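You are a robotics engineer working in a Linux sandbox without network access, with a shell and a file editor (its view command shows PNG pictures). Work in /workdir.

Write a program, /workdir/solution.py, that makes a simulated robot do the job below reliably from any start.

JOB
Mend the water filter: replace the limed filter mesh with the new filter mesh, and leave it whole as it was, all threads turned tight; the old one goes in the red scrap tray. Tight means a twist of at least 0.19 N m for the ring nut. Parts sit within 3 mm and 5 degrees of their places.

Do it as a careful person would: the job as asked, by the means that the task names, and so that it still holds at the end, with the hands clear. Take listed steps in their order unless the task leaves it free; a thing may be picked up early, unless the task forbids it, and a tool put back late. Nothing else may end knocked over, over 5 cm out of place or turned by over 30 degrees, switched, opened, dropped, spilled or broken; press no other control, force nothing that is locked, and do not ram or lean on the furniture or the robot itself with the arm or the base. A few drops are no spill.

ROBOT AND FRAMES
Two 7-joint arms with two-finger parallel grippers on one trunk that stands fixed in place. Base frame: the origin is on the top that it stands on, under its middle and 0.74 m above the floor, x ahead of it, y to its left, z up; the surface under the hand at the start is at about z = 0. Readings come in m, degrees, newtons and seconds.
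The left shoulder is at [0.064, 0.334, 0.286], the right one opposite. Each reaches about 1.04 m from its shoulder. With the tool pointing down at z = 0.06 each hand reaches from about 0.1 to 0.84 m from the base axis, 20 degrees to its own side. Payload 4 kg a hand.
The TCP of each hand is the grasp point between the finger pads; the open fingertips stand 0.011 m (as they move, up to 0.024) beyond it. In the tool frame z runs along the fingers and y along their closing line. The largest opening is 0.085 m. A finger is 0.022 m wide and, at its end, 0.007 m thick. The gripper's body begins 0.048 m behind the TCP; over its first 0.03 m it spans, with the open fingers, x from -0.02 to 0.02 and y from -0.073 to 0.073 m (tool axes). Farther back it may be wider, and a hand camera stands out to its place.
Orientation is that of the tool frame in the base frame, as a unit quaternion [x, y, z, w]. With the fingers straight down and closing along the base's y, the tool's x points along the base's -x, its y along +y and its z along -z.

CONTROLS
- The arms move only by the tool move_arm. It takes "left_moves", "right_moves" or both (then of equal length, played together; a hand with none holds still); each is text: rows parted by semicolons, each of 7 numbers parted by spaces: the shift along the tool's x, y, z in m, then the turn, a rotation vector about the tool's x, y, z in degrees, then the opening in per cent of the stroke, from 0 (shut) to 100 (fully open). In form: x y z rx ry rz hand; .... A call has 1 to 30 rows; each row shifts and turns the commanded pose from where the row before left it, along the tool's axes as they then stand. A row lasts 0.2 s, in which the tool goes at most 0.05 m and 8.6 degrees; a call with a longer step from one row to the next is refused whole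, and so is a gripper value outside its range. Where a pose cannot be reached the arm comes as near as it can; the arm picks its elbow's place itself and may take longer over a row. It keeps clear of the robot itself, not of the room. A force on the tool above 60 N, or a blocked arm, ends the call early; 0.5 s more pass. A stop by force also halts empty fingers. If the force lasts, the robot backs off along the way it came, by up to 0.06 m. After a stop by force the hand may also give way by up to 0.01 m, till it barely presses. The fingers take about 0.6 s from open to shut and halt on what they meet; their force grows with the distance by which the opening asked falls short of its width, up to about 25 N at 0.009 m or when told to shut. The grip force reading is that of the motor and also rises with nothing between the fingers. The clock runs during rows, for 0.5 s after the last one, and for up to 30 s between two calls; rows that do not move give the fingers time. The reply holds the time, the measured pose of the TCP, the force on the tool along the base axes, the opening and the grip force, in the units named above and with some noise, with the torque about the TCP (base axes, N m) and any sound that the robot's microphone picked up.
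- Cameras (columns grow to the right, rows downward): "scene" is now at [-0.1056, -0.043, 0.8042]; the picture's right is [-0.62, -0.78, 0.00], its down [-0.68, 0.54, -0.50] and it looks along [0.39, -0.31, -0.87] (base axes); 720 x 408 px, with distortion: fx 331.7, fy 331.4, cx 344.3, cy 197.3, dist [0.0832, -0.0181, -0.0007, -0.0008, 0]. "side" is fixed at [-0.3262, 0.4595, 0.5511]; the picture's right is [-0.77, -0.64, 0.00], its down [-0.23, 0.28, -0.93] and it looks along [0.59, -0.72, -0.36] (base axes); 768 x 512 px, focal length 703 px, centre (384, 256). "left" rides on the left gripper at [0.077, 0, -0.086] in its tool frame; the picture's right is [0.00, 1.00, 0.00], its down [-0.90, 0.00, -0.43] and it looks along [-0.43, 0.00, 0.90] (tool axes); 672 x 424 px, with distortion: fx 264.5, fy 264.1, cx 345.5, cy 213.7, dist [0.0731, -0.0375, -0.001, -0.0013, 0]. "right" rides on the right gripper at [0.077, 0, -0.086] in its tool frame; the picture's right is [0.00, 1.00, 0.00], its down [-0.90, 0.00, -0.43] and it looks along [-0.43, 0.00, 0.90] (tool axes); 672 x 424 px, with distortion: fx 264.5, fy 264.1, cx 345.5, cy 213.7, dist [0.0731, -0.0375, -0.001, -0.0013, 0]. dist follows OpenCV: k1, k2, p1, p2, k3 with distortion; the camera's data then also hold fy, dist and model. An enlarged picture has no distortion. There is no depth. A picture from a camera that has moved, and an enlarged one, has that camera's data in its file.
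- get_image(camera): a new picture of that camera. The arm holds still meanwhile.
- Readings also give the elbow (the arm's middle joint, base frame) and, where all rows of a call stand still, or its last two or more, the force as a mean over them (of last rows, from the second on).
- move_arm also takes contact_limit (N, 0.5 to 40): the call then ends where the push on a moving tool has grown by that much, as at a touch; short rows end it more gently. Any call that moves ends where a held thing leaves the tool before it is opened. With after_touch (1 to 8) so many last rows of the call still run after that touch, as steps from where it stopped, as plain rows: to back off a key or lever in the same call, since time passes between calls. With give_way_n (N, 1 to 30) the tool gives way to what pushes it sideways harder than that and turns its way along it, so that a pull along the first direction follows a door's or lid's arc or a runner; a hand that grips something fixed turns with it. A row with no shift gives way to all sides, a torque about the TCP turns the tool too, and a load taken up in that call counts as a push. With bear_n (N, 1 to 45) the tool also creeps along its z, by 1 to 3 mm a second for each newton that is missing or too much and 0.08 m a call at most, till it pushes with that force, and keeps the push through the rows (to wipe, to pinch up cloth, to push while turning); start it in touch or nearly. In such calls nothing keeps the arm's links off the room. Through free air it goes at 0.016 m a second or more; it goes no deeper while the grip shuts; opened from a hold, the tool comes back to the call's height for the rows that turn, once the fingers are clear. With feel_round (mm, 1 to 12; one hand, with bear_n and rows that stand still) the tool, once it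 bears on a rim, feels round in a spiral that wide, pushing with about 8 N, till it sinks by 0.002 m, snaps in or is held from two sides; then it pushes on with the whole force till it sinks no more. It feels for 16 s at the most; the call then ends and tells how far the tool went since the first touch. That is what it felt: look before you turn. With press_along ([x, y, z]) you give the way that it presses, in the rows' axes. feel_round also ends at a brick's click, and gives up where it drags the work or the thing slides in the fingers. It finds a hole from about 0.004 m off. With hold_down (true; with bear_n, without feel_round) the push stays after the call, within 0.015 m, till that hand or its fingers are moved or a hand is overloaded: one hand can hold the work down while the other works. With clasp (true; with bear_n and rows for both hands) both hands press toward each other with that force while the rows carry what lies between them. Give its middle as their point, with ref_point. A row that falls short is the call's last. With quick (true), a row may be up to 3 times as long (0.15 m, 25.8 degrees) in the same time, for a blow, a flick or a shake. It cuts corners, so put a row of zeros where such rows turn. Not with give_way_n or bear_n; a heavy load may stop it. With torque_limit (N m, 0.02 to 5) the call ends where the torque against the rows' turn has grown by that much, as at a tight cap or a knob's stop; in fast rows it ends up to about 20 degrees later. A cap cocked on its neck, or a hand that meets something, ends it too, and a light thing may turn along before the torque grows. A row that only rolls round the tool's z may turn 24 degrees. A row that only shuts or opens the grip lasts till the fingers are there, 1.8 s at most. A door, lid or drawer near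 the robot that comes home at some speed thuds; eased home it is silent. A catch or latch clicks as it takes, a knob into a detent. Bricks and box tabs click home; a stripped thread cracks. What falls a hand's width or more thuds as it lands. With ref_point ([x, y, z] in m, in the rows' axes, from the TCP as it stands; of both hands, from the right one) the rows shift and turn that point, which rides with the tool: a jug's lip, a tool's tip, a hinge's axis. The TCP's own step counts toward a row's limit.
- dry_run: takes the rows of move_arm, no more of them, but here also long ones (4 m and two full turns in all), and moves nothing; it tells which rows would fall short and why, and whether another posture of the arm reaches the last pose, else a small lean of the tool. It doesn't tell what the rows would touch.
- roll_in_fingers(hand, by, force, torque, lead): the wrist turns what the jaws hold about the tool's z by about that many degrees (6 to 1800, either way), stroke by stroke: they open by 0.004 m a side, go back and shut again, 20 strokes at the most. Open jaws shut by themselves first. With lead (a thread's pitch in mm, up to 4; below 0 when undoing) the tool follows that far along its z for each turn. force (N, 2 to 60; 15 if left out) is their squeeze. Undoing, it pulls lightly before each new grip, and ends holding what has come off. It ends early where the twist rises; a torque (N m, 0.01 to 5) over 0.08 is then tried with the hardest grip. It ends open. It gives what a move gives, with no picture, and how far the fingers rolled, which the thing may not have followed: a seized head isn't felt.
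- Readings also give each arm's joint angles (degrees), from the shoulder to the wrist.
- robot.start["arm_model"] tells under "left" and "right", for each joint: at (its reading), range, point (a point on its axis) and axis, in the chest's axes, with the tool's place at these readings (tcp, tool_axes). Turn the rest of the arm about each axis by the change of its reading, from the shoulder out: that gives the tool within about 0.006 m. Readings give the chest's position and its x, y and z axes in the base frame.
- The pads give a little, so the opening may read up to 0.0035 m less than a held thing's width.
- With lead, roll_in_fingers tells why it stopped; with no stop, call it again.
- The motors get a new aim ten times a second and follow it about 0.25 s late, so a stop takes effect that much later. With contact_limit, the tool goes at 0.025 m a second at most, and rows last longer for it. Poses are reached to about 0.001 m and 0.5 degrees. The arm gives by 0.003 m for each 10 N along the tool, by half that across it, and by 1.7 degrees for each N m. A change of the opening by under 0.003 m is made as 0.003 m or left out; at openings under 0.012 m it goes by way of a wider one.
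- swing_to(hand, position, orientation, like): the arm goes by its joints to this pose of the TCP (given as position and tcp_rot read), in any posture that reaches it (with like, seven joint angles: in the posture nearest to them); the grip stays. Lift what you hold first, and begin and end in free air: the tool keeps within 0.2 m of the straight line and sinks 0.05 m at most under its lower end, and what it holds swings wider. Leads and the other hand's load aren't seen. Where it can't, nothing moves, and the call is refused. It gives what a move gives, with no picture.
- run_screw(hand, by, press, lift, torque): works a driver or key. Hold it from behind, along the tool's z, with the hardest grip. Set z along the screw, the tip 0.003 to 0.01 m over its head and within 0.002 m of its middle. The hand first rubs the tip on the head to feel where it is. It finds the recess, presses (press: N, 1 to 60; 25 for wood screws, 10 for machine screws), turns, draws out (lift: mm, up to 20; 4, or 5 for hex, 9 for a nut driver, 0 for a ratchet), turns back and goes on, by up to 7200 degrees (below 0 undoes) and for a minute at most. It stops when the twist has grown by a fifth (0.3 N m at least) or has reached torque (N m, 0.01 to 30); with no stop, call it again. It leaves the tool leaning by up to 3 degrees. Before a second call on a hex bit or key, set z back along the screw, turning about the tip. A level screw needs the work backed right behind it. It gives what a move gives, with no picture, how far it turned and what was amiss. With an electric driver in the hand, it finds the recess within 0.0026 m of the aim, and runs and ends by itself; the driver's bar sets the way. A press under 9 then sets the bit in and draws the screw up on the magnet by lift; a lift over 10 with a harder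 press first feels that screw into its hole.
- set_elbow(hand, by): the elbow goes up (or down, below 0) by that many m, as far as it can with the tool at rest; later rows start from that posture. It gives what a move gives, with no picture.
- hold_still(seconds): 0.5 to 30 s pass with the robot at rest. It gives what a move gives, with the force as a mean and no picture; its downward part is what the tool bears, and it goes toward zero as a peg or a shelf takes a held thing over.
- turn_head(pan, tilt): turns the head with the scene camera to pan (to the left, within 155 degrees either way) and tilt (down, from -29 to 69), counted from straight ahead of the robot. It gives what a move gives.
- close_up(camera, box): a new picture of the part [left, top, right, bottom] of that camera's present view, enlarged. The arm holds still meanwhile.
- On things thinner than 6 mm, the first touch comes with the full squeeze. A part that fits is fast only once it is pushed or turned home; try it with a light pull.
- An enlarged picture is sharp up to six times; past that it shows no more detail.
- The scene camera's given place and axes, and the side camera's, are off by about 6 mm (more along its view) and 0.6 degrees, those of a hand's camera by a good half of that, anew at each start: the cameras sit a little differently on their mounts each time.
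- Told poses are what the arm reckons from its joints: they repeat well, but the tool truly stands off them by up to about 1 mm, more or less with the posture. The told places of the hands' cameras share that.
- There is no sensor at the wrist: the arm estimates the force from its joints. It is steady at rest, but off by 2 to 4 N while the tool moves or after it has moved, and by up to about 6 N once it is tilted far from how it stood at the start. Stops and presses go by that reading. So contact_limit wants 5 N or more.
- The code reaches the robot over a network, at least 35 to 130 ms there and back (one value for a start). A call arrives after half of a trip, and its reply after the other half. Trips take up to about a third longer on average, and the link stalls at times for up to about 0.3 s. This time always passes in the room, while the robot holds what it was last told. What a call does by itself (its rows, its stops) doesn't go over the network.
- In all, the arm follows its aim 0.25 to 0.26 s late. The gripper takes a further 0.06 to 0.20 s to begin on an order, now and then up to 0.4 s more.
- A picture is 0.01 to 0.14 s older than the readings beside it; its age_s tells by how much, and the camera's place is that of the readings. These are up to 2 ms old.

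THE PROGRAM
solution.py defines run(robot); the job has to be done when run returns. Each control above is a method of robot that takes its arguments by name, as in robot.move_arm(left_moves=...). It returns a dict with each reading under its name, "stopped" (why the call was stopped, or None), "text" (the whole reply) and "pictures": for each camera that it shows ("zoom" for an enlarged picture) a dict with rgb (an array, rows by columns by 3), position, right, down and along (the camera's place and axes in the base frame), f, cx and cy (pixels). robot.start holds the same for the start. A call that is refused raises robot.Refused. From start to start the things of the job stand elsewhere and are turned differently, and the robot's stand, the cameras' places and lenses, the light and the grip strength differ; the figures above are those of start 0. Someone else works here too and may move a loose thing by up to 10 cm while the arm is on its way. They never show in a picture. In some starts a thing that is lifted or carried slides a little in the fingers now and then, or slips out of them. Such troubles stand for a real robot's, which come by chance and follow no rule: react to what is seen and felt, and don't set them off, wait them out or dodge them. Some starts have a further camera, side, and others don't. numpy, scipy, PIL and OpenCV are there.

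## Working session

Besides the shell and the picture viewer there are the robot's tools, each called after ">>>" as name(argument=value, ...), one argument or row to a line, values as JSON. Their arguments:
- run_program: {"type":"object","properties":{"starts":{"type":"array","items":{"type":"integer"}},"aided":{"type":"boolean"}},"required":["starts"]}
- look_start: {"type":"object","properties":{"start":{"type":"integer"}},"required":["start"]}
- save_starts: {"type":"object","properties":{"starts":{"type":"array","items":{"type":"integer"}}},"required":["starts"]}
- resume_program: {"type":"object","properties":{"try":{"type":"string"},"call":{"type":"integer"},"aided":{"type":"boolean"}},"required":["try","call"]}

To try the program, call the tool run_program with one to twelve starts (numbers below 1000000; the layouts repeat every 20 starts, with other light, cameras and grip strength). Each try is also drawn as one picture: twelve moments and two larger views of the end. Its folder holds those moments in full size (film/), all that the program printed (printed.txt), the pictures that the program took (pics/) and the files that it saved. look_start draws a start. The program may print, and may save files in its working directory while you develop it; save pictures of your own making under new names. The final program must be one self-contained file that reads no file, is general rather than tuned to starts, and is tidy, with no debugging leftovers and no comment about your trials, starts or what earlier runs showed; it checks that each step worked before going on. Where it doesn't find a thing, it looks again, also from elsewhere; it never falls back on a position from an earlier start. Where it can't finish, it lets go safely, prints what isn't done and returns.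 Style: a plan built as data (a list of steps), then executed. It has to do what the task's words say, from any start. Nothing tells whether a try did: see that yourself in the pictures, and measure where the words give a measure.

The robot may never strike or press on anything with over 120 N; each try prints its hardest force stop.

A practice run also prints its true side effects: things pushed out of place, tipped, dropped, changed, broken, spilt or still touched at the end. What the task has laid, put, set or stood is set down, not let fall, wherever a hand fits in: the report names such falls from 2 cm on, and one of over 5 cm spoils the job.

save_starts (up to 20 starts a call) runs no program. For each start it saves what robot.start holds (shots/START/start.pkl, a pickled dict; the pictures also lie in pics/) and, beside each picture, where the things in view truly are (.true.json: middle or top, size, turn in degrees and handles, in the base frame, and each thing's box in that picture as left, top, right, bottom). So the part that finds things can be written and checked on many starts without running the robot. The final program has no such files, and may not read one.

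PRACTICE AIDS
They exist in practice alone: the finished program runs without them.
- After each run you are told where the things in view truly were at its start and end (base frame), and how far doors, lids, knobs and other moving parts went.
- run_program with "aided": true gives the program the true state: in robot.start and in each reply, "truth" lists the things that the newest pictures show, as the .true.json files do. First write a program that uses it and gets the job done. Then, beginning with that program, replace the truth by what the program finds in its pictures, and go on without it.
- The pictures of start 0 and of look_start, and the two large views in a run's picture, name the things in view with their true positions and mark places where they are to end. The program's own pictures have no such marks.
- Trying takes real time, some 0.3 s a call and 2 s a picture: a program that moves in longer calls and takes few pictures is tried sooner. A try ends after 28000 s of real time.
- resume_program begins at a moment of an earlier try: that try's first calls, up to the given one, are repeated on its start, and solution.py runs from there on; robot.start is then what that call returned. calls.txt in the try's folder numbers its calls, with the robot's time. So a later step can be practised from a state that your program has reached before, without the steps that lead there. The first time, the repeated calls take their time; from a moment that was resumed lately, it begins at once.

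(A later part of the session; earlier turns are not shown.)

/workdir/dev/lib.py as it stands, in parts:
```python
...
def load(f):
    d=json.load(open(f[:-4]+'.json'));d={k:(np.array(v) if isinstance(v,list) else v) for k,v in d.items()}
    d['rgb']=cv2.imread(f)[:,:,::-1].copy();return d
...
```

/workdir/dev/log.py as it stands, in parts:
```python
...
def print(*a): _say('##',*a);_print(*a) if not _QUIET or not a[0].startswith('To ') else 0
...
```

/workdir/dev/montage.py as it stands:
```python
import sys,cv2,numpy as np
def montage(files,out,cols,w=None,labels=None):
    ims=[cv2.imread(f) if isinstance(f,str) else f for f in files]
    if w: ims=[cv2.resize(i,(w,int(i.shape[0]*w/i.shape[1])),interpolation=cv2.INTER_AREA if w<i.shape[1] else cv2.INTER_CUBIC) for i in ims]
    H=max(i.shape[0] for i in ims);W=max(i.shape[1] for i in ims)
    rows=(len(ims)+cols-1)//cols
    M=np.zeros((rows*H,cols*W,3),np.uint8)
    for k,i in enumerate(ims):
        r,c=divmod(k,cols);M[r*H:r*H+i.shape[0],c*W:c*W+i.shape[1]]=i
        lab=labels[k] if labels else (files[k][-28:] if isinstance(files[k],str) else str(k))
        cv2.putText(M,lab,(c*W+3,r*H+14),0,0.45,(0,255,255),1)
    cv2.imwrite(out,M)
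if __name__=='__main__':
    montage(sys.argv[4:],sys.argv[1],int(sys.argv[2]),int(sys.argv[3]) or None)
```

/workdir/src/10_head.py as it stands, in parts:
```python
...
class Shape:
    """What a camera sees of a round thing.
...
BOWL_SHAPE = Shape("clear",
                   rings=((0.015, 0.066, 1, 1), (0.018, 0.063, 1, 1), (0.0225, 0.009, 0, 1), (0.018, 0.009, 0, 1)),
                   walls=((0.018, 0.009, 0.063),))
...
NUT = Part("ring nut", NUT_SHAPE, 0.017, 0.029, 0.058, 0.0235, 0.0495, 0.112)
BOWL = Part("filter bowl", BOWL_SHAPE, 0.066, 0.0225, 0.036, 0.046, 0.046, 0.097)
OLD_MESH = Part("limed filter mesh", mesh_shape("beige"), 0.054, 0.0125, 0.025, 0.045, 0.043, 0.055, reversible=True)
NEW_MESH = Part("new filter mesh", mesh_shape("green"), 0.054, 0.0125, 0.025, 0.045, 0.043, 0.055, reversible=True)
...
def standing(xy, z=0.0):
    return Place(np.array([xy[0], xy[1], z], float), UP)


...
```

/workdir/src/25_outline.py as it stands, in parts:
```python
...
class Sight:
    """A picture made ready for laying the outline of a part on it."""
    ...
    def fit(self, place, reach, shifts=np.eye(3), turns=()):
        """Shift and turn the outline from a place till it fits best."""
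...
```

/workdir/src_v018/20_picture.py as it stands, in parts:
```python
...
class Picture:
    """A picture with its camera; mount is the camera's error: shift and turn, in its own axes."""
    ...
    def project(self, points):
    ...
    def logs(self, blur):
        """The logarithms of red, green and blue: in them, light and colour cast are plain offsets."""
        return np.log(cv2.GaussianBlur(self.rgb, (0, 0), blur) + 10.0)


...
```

```bash
cd /workdir && cat dev/log.py dev/drop.py dev/sum.py dev/ed.py dev/lib.py dev/t17.py dev/t13.py dev/fake.py; ls runs | tail -20; df -h /workdir | tail -1
```

```text
# ---- dev: logging against the truth (the truth is not used for control)
import pickle as _pk, time as _time
np.set_printoptions(precision=1,suppress=True,linewidth=200)
_LOG=[];_T={};_N=[1];_J=[None];_TAG=[''];_OUT=[];_M=[0]
def _say(*a): _OUT.append('%4d %5.0f '%(_N[0],_J[0].link.readings['t'])+' '.join(str(x) for x in a))
_print=print
def print(*a): _say('##',*a);_print(*a) if not _QUIET or not a[0].startswith('To ') else 0
_QUIET=True
_call=Link.call
def _c(self,control,**a):
    r=_call(self,control,**a)
    for t in r.get('truth') or []:
        o=_T.get(t['name']);h=_J[0].hold
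        if o and 'centre' in t and t['name'] in('scrap tray','leaflet','filter head') and np.linalg.norm(np.subtract(o['centre'],t['centre']))>.0025: _say('MOVED',t['name'],o['centre'],t['centre'])
        _T[t['name']]=t
    if r.get('stopped') and 'changed by as much' not in r['stopped']: _say('stop',control,r['stopped'][:170])
    elif r.get('stopped'): _say('touch z',r[[k for k in a if k.endswith('_moves')][0][:-5]+'position'][2])
    if control=='dry_run' and 'fall short' in r['text']: _say('dry',r['text'][:200].replace('\n',' '))
    ex=[l for l in r['text'].split('\n') if l.startswith(('fingers rolled','the left tool','the right tool','sound','heard')) or 'microphone' in l]
    if ex: _say(ex,[round(x.twist()) for x in _J[0].arms] if control.startswith('roll') else '')
    if control in('get_image','close_up'):
        j=_J[0];pic=dict(list(r['pictures'].values())[0])
        for x,e in j.eyes.items():
            if x.side==a['camera']: pic['position']=x.position+x.axes@e.offset
        _LOG.append(dict(n=_N[0],pic=pic,tool={x.side:(x.position,x.axes,x.width) for x in j.arms},hold=j.hold and (j.hold.part.name,j.hold.inside.foot,j.hold.inside.axis,j.hold.bias),truth=r.get('truth'),tag=_TAG[0],cam=a['camera'],mount={x.side:e.mount.copy() for x,e in j.eyes.items()},
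                         bench=j.bench and (j.bench.filter.copy(),(j.bench.tray_block,j.bench.lengthwise),{p.name:(q.foot.copy(),q.axis) for p,q in j.bench.places.items()})))
    _N[0]+=1
    return r
Link.call=_c
_init=Job.__init__
def _i(self,robot): _J[0]=self;_init(self,robot)
Job.__init__=_i
def _err(part,place):
    t=_T.get(part.name)
    return 'tilt %.0f'%np.degrees(np.arccos(min(1,place.axis[2]))) if not t else 'err %s tilt %.0f/%s'%((place.at(part.height/2)-t['centre'])*1e3,np.degrees(np.arccos(np.clip(place.axis[2],-1,1))),t['tilt'])
_fit=Sight.fit;_best=Sight.best
def _f(self,*a,**k):
    r=_fit(self,*a,**k);_M.append(round(float(r.match),2));return r
def _b(self,*a,**k):
    n=len(_M);r=_best(self,*a,**k);_M[n:]=[round(float(r.match),2)];return r
Sight.fit=_f;Sight.best=_b
def _wrap(name,after):
    f=getattr(Job,name)
    def g(self,*a,**k):
        _TAG[0]=name+' '+' '.join(x.name for x in a if isinstance(x,Part))+(self.hold.part.name if self.hold and name.endswith('_in_hand') else '');del _M[:]
        pre=(self.hold and self.hold.inside, self.bench and {p:q.foot.copy() for p,q in self.bench.places.items()}, self.bench and self.bench.filter.copy(),_time.process_time())
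        try: r=f(self,*a,**k)
        except (Setback,Trouble): _say('FAILED',name,_M[:],[(t['centre'],t['tilt']) for x in a if isinstance(x,Part) for t in [_T.get(x.name)] if t]);raise
        after(self,r,pre,*a);_TAG[0]='-';return r
    setattr(Job,name,g)
_wrap('look_at',lambda s,r,pre,arm,p:_say('look',arm.side[0],p.name,(r.foot*1e3).round(),'shift',(r.foot-pre[1][p])*1e3,_err(p,r),_M[:],'cpu %.0f'%(_time.process_time()-pre[3])))
_wrap('search',lambda s,r,pre,arm,p:_say('SEARCH',p.name,(p.middle(s.bench.places[p])*1e3).round(),_err(p,s.bench.places[p]),_M[:],'cpu %.0f'%(_time.process_time()-pre[3])))
_wrap('look_in_hand',lambda s,r,pre:_say('hand',s.hold.part.name,s.hold.inside.foot*1e3,'slid',(s.hold.inside.foot-pre[0].foot)*1e3,'lean %.1f'%s.hold.lean,_err(s.hold.part,s.hold.place),_M[:]))
_see=Job.see_in_hand
def _sh(self):
    first=not _TAG[0].startswith('look_in_hand')
    if first: _TAG[0]='see_in_hand '+self.hold.part.name;del _M[:]
    r=_see(self);h=self.hold
    if first: _say('ref ',h.part.name,r[1] and (r[1].at(h.part.grip)-h.place.at(h.part.grip))@h.arm.axes*1e3,h.arm.side[0],'tilt %.0f lean %.0f w %.1f'%(h.arm.pose[4],h.lean,h.arm.width*1e3),_err(h.part,h.place),_M[:])
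    _TAG[0]='-'
    return r
Job.see_in_hand=_sh
_tray=Bench.see_tray
def _t(self,p):
    r=_tray(self,p);_say('tray',r,self.tray*1e3,np.array(self.tray_block[3:5])*2e3,_T.get('scrap tray',{}).get('centre'));return r
Bench.see_tray=_t
_seal=Bench.see_seal
def _s(self,p):
    o=self.filter.copy();_seal(self,p);_say('  seal',(self.filter-o)*1e3,_M[-1:]);del _M[-1:]
Bench.see_seal=_s
_cal=Eye.calibrate
def _k(self,sg,h):
    r=_cal(self,sg,h);_say('calib',self.arm.side,len(sg),self.mount[:3]*1e3,np.degrees(self.mount[3:]),r[0]*1e3,'misfit %.2f'%r[1],_M[:],_T.get('ring nut',{}).get('centre'));return r
Eye.calibrate=_k
_go=Job.go
def _g(self,arm,goal):
    r=_go(self,arm,goal);q=arm.reading('joint angles')
    if abs(q[2])>50 or abs(q[0])>120: _say('joints',arm.side,r,q.round(),goal*(1e3,1e3,1e3,1,1))
    return r
Job.go=_g
_un=Arm.untangle
def _u(self):
    q=self.reading('joint angles');t=self.link.readings['t'];_un(self)
    if abs(q[2])>40: _say('joints untangle',self.side,q.round(),self.reading('joint angles').round(),'%.1f s'%(self.link.readings['t']-t))
Arm.untangle=_u
_ht=Bench.see_hose_tails
def _h(self,p): _ht(self,p);_say('tails',self.lengthwise,_T.get('ring nut',{}).get('yaw'))
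Bench.see_hose_tails=_h
_co=carry_out
_STEP=['']
def carry_out(job,text,*a): _say('==',text);del _M[:];_STEP[0]=text;return _co(job,text,*a)
_run=run
def run(robot):
    try: _run(robot)
    finally:
        _say('cpu',_time.process_time());open('log.txt','w').write('\n'.join(_OUT)+'\n');_pk.dump(_LOG,open('log.pkl','wb'))

# ---- dev: drop the carried part on purpose, once in chosen steps, to practise the recovery
import sys as _sys
_follow=Arm.follow;_DONE=set();_RNG=[None];_LEFT={}
DROP_STEPS=('unscrew','lift off','put the limed','fit the new','fit the bowl','put the ring')
def _fo(self,poses,**k):
    j=_J[0];h=j.hold
    if _RNG[0] is None: _RNG[0]=np.random.default_rng(int(abs(np.asarray(j.link.robot.start['pictures']['left']['rgb'])[::7,::7].astype(int).sum())))
    step=_STEP[0];R=_RNG[0]
    if step not in _LEFT: _LEFT[step]=R.random() if step.startswith(DROP_STEPS) and R.random()<DROP_P else None
    if not h or h.arm is not self or k or step in _DONE or _LEFT[step] is None or _sys._getframe(1).f_code.co_name!='go' or len(poses)<6: return _follow(self,poses,**k)
    n=min(max(int(_LEFT[step]*len(poses)),1),len(poses)-2,26);_DONE.add(step)
    rows=self.rows(poses[:n+2]);o=min(100,100*(h.part.width+.02)/STROKE)
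    spin=R.choice([0,-1,1,1])*R.uniform(10,20)*(poses[n,2]>.1 or np.linalg.norm(poses[n,:2]-j.bench.filter)>.12)
    rows=rows[:n]+[[*np.array(r[:3])*.7,0,spin,0] for r in (rows[n],rows[n],rows[n+1])]
    text='; '.join(' '.join('%.6f'%v for v in [*r,o if i>=n else 0]) for i,r in enumerate(rows))
    j.link.call('move_arm',**{self.side+'_moves':text},quick=True);self.take_bearings();_say('DROP',h.part.name,(h.lowest*1e3).round(),'spin %.0f'%spin)
    self.opening=h.part.opening;_follow(self,self.line(self.pose*(1,1,1,1,0)+(0,0,.03,0,0),.015))
    self.fingers(0.0);return False
Arm.follow=_fo
DROP_P=0.5
import sys,re,glob
import numpy as np
for run in sys.argv[1:]:
    print('=====',run);dry=[]
    for l in open(run+'/log.txt'):
        l=l.rstrip();w=l.split()
        if len(w)<3: continue
        k=w[2];show=False
        def vec(name):
            m=re.search(name+r' \[([^\]]*)\]',l);return np.array([float(x) for x in m.group(1).split()]) if m else np.zeros(3)
        ms=re.findall(r'\[([-0-9., ]*)\]',l)
        if k=='dry': dry.append(l);continue
        if dry: print(' '.join(dry[0].split()[:4]),'x%d'%len(dry),set(re.findall(r'\(row \d+: ([^;(]*)',' '.join(dry))));dry=[]
        if k in('##','MOVED','SEARCH','DROP','FAILED','joints'): show=True
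        elif k=='calib': l=re.sub(r'(misfit \S+).*',r'\1',l);show=True
        elif k=='stop': show=not any(s in l for s in('come off its thread','sank and bears again','rose to the torque'))
        elif k in('look','hand','ref'):
            best=max([float(x) for x in ms[-1].split(',') if x.strip()] or [0])
            show=np.linalg.norm(vec('err'))>3.5 or best<.45 or (k=='hand' and np.linalg.norm(vec('slid'))>2.5) or (k=='look' and np.linalg.norm(vec('shift'))>15) or 'None' in l
        elif 'since the first touch' in l: l=re.sub(r"\['the (\w+) tool went since the first touch:",'felt',l);show=True
        elif 'rolled' in l: show=abs(float(re.search(r'rolled: ([-0-9.]+)',l).group(1)))!=600 and '-200.0' not in l
        elif k.startswith('['): show=True
        if show: print(re.sub(r' +',' ',l).replace('; going on from there.','').replace('filter ','')[:190])
def sub(f,a,b,n=1):
    f='/workdir/'+f;s=open(f).read();assert s.count(a)>=1,(f,a);open(f,'w').write(s.replace(a,b) if n==0 else s.replace(a,b,n))
import sys,glob,pickle,json,re,time,os
sys.path.insert(0,'/workdir/dev')
from montage import montage
for _f in sorted(glob.glob('/workdir/src/*.py')): exec(compile(open(_f).read(),_f,'exec'))
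np.set_printoptions(precision=4,suppress=True,linewidth=200)
def load(f):
    d=json.load(open(f[:-4]+'.json'));d={k:(np.array(v) if isinstance(v,list) else v) for k,v in d.items()}
    d['rgb']=cv2.imread(f)[:,:,::-1].copy();return d
def draw(S,foot,axis,im=None,col=(0,0,255)):
    if im is None: im=S.picture.rgb[:,:,::-1].astype(np.uint8).copy()
    px,_,sh=S.trace(np.array([foot],float),np.array([axis],float),S.shape.rings,S.shape.walls)
    for p in px[0][sh[0]]:
        if np.abs(p).max()<3000: cv2.circle(im,(int(p[0]*16),int(p[1]*16)),16,col,-1,cv2.LINE_AA,4)
    return im
exec(open('dev/lib.py').read())
ims=[];labs=[]
for run in('018_start37','019_start10','019_start3','019_start1'):
    L=[e for e in pickle.load(open('runs/'+run+'/log.pkl','rb')) if e['cam']=='scene' and e['pic']['f']<400 and 'dist' in e['pic']]
    a,b=L[0],L[1]
    A,B=Picture(a['pic']),Picture(b['pic'])
    print(run,a['n'],b['n'],np.abs(A.axes-B.axes).max(),np.abs(A.origin-B.origin).max())
    d=B.logs(.8)-A.logs(.8);d-=np.median(d,axis=(0,1));print(np.median(np.abs(d)))
    im=np.clip(128+d[:,:,::-1]*900,0,255).astype(np.uint8)
    t={t['name']:t for t in b['truth']}[BOWL.name];p=B.project(np.array(t['centre']));cv2.circle(im,(int(p[0]),int(p[1])),26,(0,0,255),1)
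    ims.append(cv2.resize(im,None,fx=1.35,fy=1.35));labs.append(run)
montage(ims,'view/a.png',2,labels=labs)
exec(open('dev/lib.py').read())
PARTS={p.name:p for p in(NUT,BOWL,OLD_MESH,NEW_MESH)}
ims=[];labs=[]
ns=[int(x) for x in sys.argv[2:]]
for e in pickle.load(open(sys.argv[1]+'/log.pkl','rb')):
    if e['n'] not in ns: continue
    p=PARTS[[p for p in PARTS if p in e['tag']][0]];t={t['name']:t for t in e['truth']}.get(p.name)
    S=Sight(Picture(e['pic'],e['mount'].get(e['cam'],np.zeros(6))),p.shape)
    im=S.picture.rgb[:,:,::-1].astype(np.uint8).copy();lab=''
    if t:
        c=np.array(t['centre']);a=np.radians(t['tilt'])
        axes=np.sin(a)*level(np.arange(0,360,10.))+np.cos(a)*UP
        f=S.best(np.tile(c,(36,1)),axes,.003,turns=np.eye(3))
        if f.place is not None: im=draw(S,f.place.foot,f.place.axis);lab='%.2f'%f.match
    ims.append(im);labs.append('%d %s %s'%(e['n'],e['tag'],lab))
montage(ims,'view/a.png',3,labels=labs)
# offline kinematic stand-in for the robot, to test the planner on all layouts
exec(open('dev/lib.py').read())
class Fake:
    class Refused(Exception): pass
    def __init__(s,f):
        d=pickle.load(open(f,'rb'));s.start=dict(d['start']);s.pic=d['pic'];s.rd=dict(d['readings'])
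        n=re.search(r'start(\d+)',f).group(1)
        s.start['pictures']=pickle.load(open(f'shots/{n}/start.pkl','rb'))['pictures']
        s.T={t['name']:t for g in glob.glob(f'shots/{n}/pics/*.true.json') for t in json.load(open(g))['things']};s.rows=0
    def move_arm(s,**k):
        for side in('left','right'):
            if side+'_moves' in k:
                p=np.array(s.rd[side+'_position']);R=Rotation.from_quat(s.rd[side+'_tcp_rot']);arm=[a for a in s.job.arms if a.side==side][0]
                for r in k[side+'_moves'].split(';'):
                    r=np.array(r.split(),float);assert np.linalg.norm(r[:3])<.05 and np.linalg.norm(r[3:6])<8.6,r
                    p=p+R.apply(r[:3]);R=R*Rotation.from_rotvec(r[3:6],degrees=True);s.rows+=1
                A=R.as_matrix();h=bearing(A[:,1])+90;pose=np.array([*p,h,np.degrees(np.arctan2(A[:,2]@level(h),-A[2,2]))])
                s.rd=dict(s.rd);s.rd.update({side+'_position':p,side+'_tcp_rot':R.as_quat(),side+'_elbow':arm.posture(pose)[0],side+'_gripper_width':max(r[6]*.00085,s.grip if r[6]==0 else 0),side+'_joint angles':[0]*6+[arm.roll_sign*wrap(h-arm.azimuth(p))]})
        return dict(s.rd,stopped=None,text='')
    def dry_run(s,**k): return dict(text='ok')
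    def turn_head(s,**k): return dict(s.rd)
    def set_elbow(s,**k): return dict(s.rd)
    def get_image(s,**k): return dict(pictures=dict(scene=s.pic))
    def roll_in_fingers(s,hand,**k):
        s.rd=dict(s.rd);s.rd[hand+'_gripper_width']=.058;return dict(s.rd,text='still held torque asked for')
def look(self,arm,part): self.link.robot.grip=part.width;return self.places[part]
Job.look_at=look;Job.look_in_hand=lambda s:None
Job.sight_nut=lambda s,a:(None if 0 else s.places[NUT],1,None)
Eye.calibrate=lambda s,a,b:(np.array(s.arm.link.robot.T['ring nut']['centre']),0)
_feel=Arm.feel
Arm.feel=lambda s,g,**k:_feel(s,shifted(g,.005*UP) if s.link.robot.job.hold else g)
_go=Job.go
def go(s,arm,goal):
    n=s.link.robot.rows;t=time.time();r=_go(s,arm,goal)
    if V: print('   ',arm.side,goal.round(2),r,s.link.robot.rows-n,round(time.time()-t,1))
    return r
Job.go=go
V=len(sys.argv)>1
for f in sorted(glob.glob('runs/*/survey.pkl')):
    if V and not f.endswith('start%s/survey.pkl'%sys.argv[1]): continue
    r=Fake(f);r.grip=0;job=r.job=Job(r);job.link.readings=r.rd
    for a in job.arms: a.take_bearings()
    t=time.time();out=[]
    try:
        for text,step,*a in PLAN:
            if V: print(text)
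            step(job,*a)
            if step is Job.survey:
                job.tray=np.array(r.T['scrap tray']['centre'][:2]);job.places[NEW_MESH]=standing(r.T['new filter mesh']['centre'])
            if step is Job.put_aside: out.append(job.places[a[0]].foot[:2].round(2).tolist())
    except Trouble as e: out.append((text,str(e)))
    print(f,job.worker.side,r.rows,round(time.time()-t,1),out)
if V and len(sys.argv)>2:
    a=job.worker;ps=job.hold.poses(np.array([[*job.tray,TRAY_FLOOR]]),HEADINGS);print(job.hold.lean)
    for p,c in zip(ps,job.costs(a,ps,.06,np.array(job.tray))): 
        q=shifted(p,.055*UP)
        if np.isfinite(c): print(p,c,job.room.gap(a,np.array([p,q]),.025,job.posts(job.tray)),a.posture(np.array([p,q]))[2])
if V and job.hold:
    exec(open('dev/dbg.py').read());a=job.hold.arm
    print(a.pose,parts(job.room,a,a.pose[None],a.width,job.posts(),job.hold.balls))
    g=job.hold.poses(np.array([*job.filter,.067]),[job.heading]);print(g,parts(job.room,a,g,a.width,job.posts(),job.hold.balls))
017_start27
017_start29
017_start31
017_start33
017_start34
017_start35
017_start36
017_start38
018_start10
018_start18
018_start21
018_start22
018_start37
018_start4
019_start1
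019_start10
019_start21
019_start3
019_start4
019_start6
/dev/vda        252G  3.4G   78G   5% /
```

```bash
cd /workdir && cat > dev/t18.py <<'EOF'
exec(open('dev/lib.py').read())
ims=[];labs=[]
for run in sys.argv[1:]:
    L=[e for e in pickle.load(open('runs/'+run+'/log.pkl','rb')) if e['cam']=='scene' and e['pic']['f']<400 and 'dist' in e['pic']]
    a=L[0]
    for b in L[1:3]:
        A,B=Picture(a['pic']),Picture(b['pic'])
        if np.abs(A.axes-B.axes).max()>.01: continue
        d=(B.logs(1.0)-A.logs(1.0))
        d=(d-cv2.GaussianBlur(d,(0,0),8))*np.sqrt(A.rgb+10)
        s=cv2.GaussianBlur(np.linalg.norm(d,axis=-1),(0,0),2.0);s/=np.median(s)
        d2=(B.logs(1.0)-A.logs(1.0));d2-=np.median(d2,axis=(0,1));d2*=np.exp(A.logs(1.0)/2)
        s2=cv2.GaussianBlur(np.linalg.norm(d2,axis=-1),(0,0),2.0);s2/=np.median(s2)
        for S in(s,s2):
            im=cv2.applyColorMap(np.clip(S*32,0,255).astype(np.uint8),cv2.COLORMAP_TURBO)
            out=[]
            for t in b['truth']:
                if t['name'] in(NUT.name,BOWL.name,OLD_MESH.name,NEW_MESH.name):
                    p=B.project(np.array(t['centre']));cv2.circle(im,(int(p[0]),int(p[1])),26,(255,255,255),1);out.append((t['name'],round(float(S[int(p[1])-6:int(p[1])+7,int(p[0])-6:int(p[0])+7].max()),1)))
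            print(run,b['n'],b['tag'],out)
            ims.append(im);labs.append(run)
        break
montage(ims,'view/a.png',2,labels=labs)
EOF
python3 dev/t18.py 018_start37 019_start10 019_start3 019_start1
```

```text
018_start37 76 search filter bowl [('new filter mesh', 2.9), ('filter bowl', 39.8), ('ring nut', 119.6), ('limed filter mesh', 108.5)]
018_start37 76 search filter bowl [('new filter mesh', 3.1), ('filter bowl', 38.1), ('ring nut', 162.1), ('limed filter mesh', 150.1)]
019_start10 81 search filter bowl [('new filter mesh', 3.7), ('filter bowl', 29.3), ('ring nut', 156.3), ('limed filter mesh', 95.6)]
019_start10 81 search filter bowl [('new filter mesh', 3.4), ('filter bowl', 30.1), ('ring nut', 190.7), ('limed filter mesh', 106.9)]
019_start3 77 search filter bowl [('new filter mesh', 2.7), ('filter bowl', 7.9), ('ring nut', 44.1), ('limed filter mesh', 46.8)]
019_start3 77 search filter bowl [('new filter mesh', 2.7), ('filter bowl', 17.6), ('ring nut', 69.1), ('limed filter mesh', 62.1)]
019_start1 128 search new filter mesh [('new filter mesh', 33.5), ('filter bowl', 10.9), ('ring nut', 59.1), ('limed filter mesh', 41.2)]
019_start1 128 search new filter mesh [('new filter mesh', 63.5), ('filter bowl', 18.1), ('ring nut', 97.1), ('limed filter mesh', 50.5)]
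```

View /workdir/view/a.png

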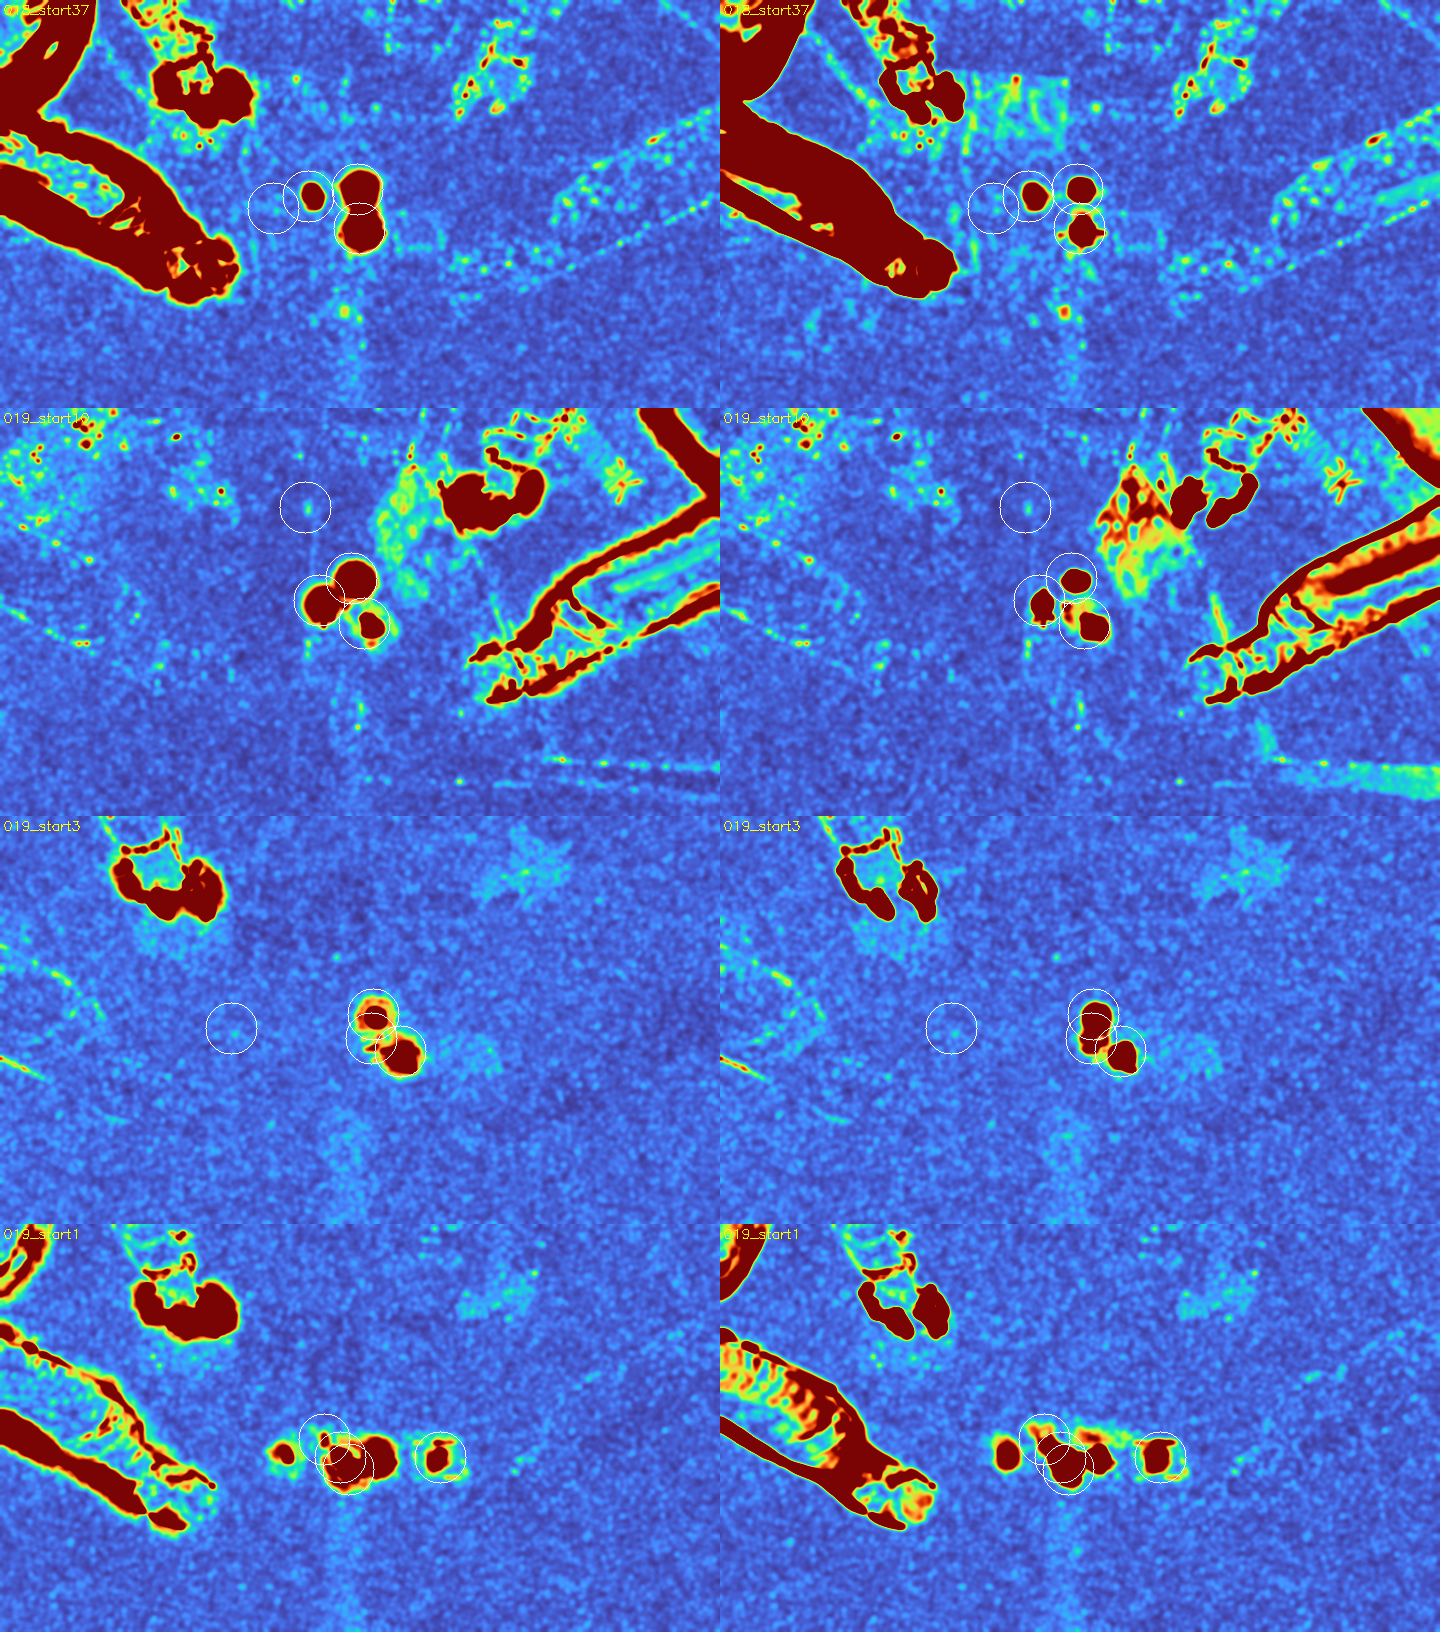

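```bash
cd /workdir && cat > dev/t19.py <<'EOF'
exec(open('dev/lib.py').read())
TOP=Shape("clear",rings=BOWL_SHAPE.rings[:2],walls=BOWL_SHAPE.walls)
res={True:[],False:[]}
for run in sorted(glob.glob('runs/01[78]_*'))[::2]:
    for e in pickle.load(open(run+'/log.pkl','rb')):
        if not e['tag'].startswith('look_at') or e['cam']=='scene' or 'nut' in e['tag']: continue
        T={t['name']:t for t in e['truth']};f=e['bench'][0];tool=e['tool'][e['cam']][0]
        if np.linalg.norm(tool[:2]-f)>.01: continue
        on=BOWL.name in T and np.linalg.norm(np.array(T[BOWL.name]['centre'][:2])-f)<.01
        P=Picture(e['pic'],e['mount'][e['cam']])
        r=[]
        for sh in(BOWL_SHAPE,TOP):
            S=Sight(P,sh);fit=S.fit(standing(f,BOWL.seat),.0015);r.append(round(float(fit.match),2))
        res[bool(on)].append(r)
for k,v in res.items(): v=np.array(v);print(k,len(v),np.sort(v[:,0]),np.sort(v[:,1]),sep='\n')
EOF
python3 dev/t19.py
```

```text
Traceback (most recent call last):
  File "/workdir/dev/t19.py", line 7, in <module>
    T={t['name']:t for t in e['truth']};f=e['bench'][0];tool=e['tool'][e['cam']][0]
                                          ~^^^^^^^^^
KeyError: 'bench'
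```

```bash
cd /workdir && sed -i "s/f=e\['bench'\]\[0\];tool=e\['tool'\]\[e\['cam'\]\]\[0\]/f=np.array(T['filter head']['centre'][:2]) if 'bench' not in e else e['bench'][0];tool=e['tool'][e['cam']][0]/; s/01\[78\]_\*'))\[::2\]/01[89]_*'))/" dev/t19.py && python3 dev/t19.py
```

```text
True
16
[0.53 0.55 0.55 0.57 0.57 0.58 0.58 0.59 0.59 0.59 0.59 0.6  0.6  0.6  0.6  0.63]
[0.58 0.58 0.59 0.6  0.61 0.61 0.62 0.62 0.63 0.63 0.64 0.64 0.65 0.65 0.67 0.71]
False
19
[0.19 0.25 0.26 0.26 0.27 0.27 0.27 0.28 0.29 0.29 0.29 0.3  0.3  0.3  0.3  0.31 0.32 0.33 0.34]
[0.15 0.21 0.21 0.22 0.22 0.23 0.23 0.24 0.26 0.34 0.4  0.42 0.43 0.46 0.48 0.48 0.49 0.52 0.54]
```

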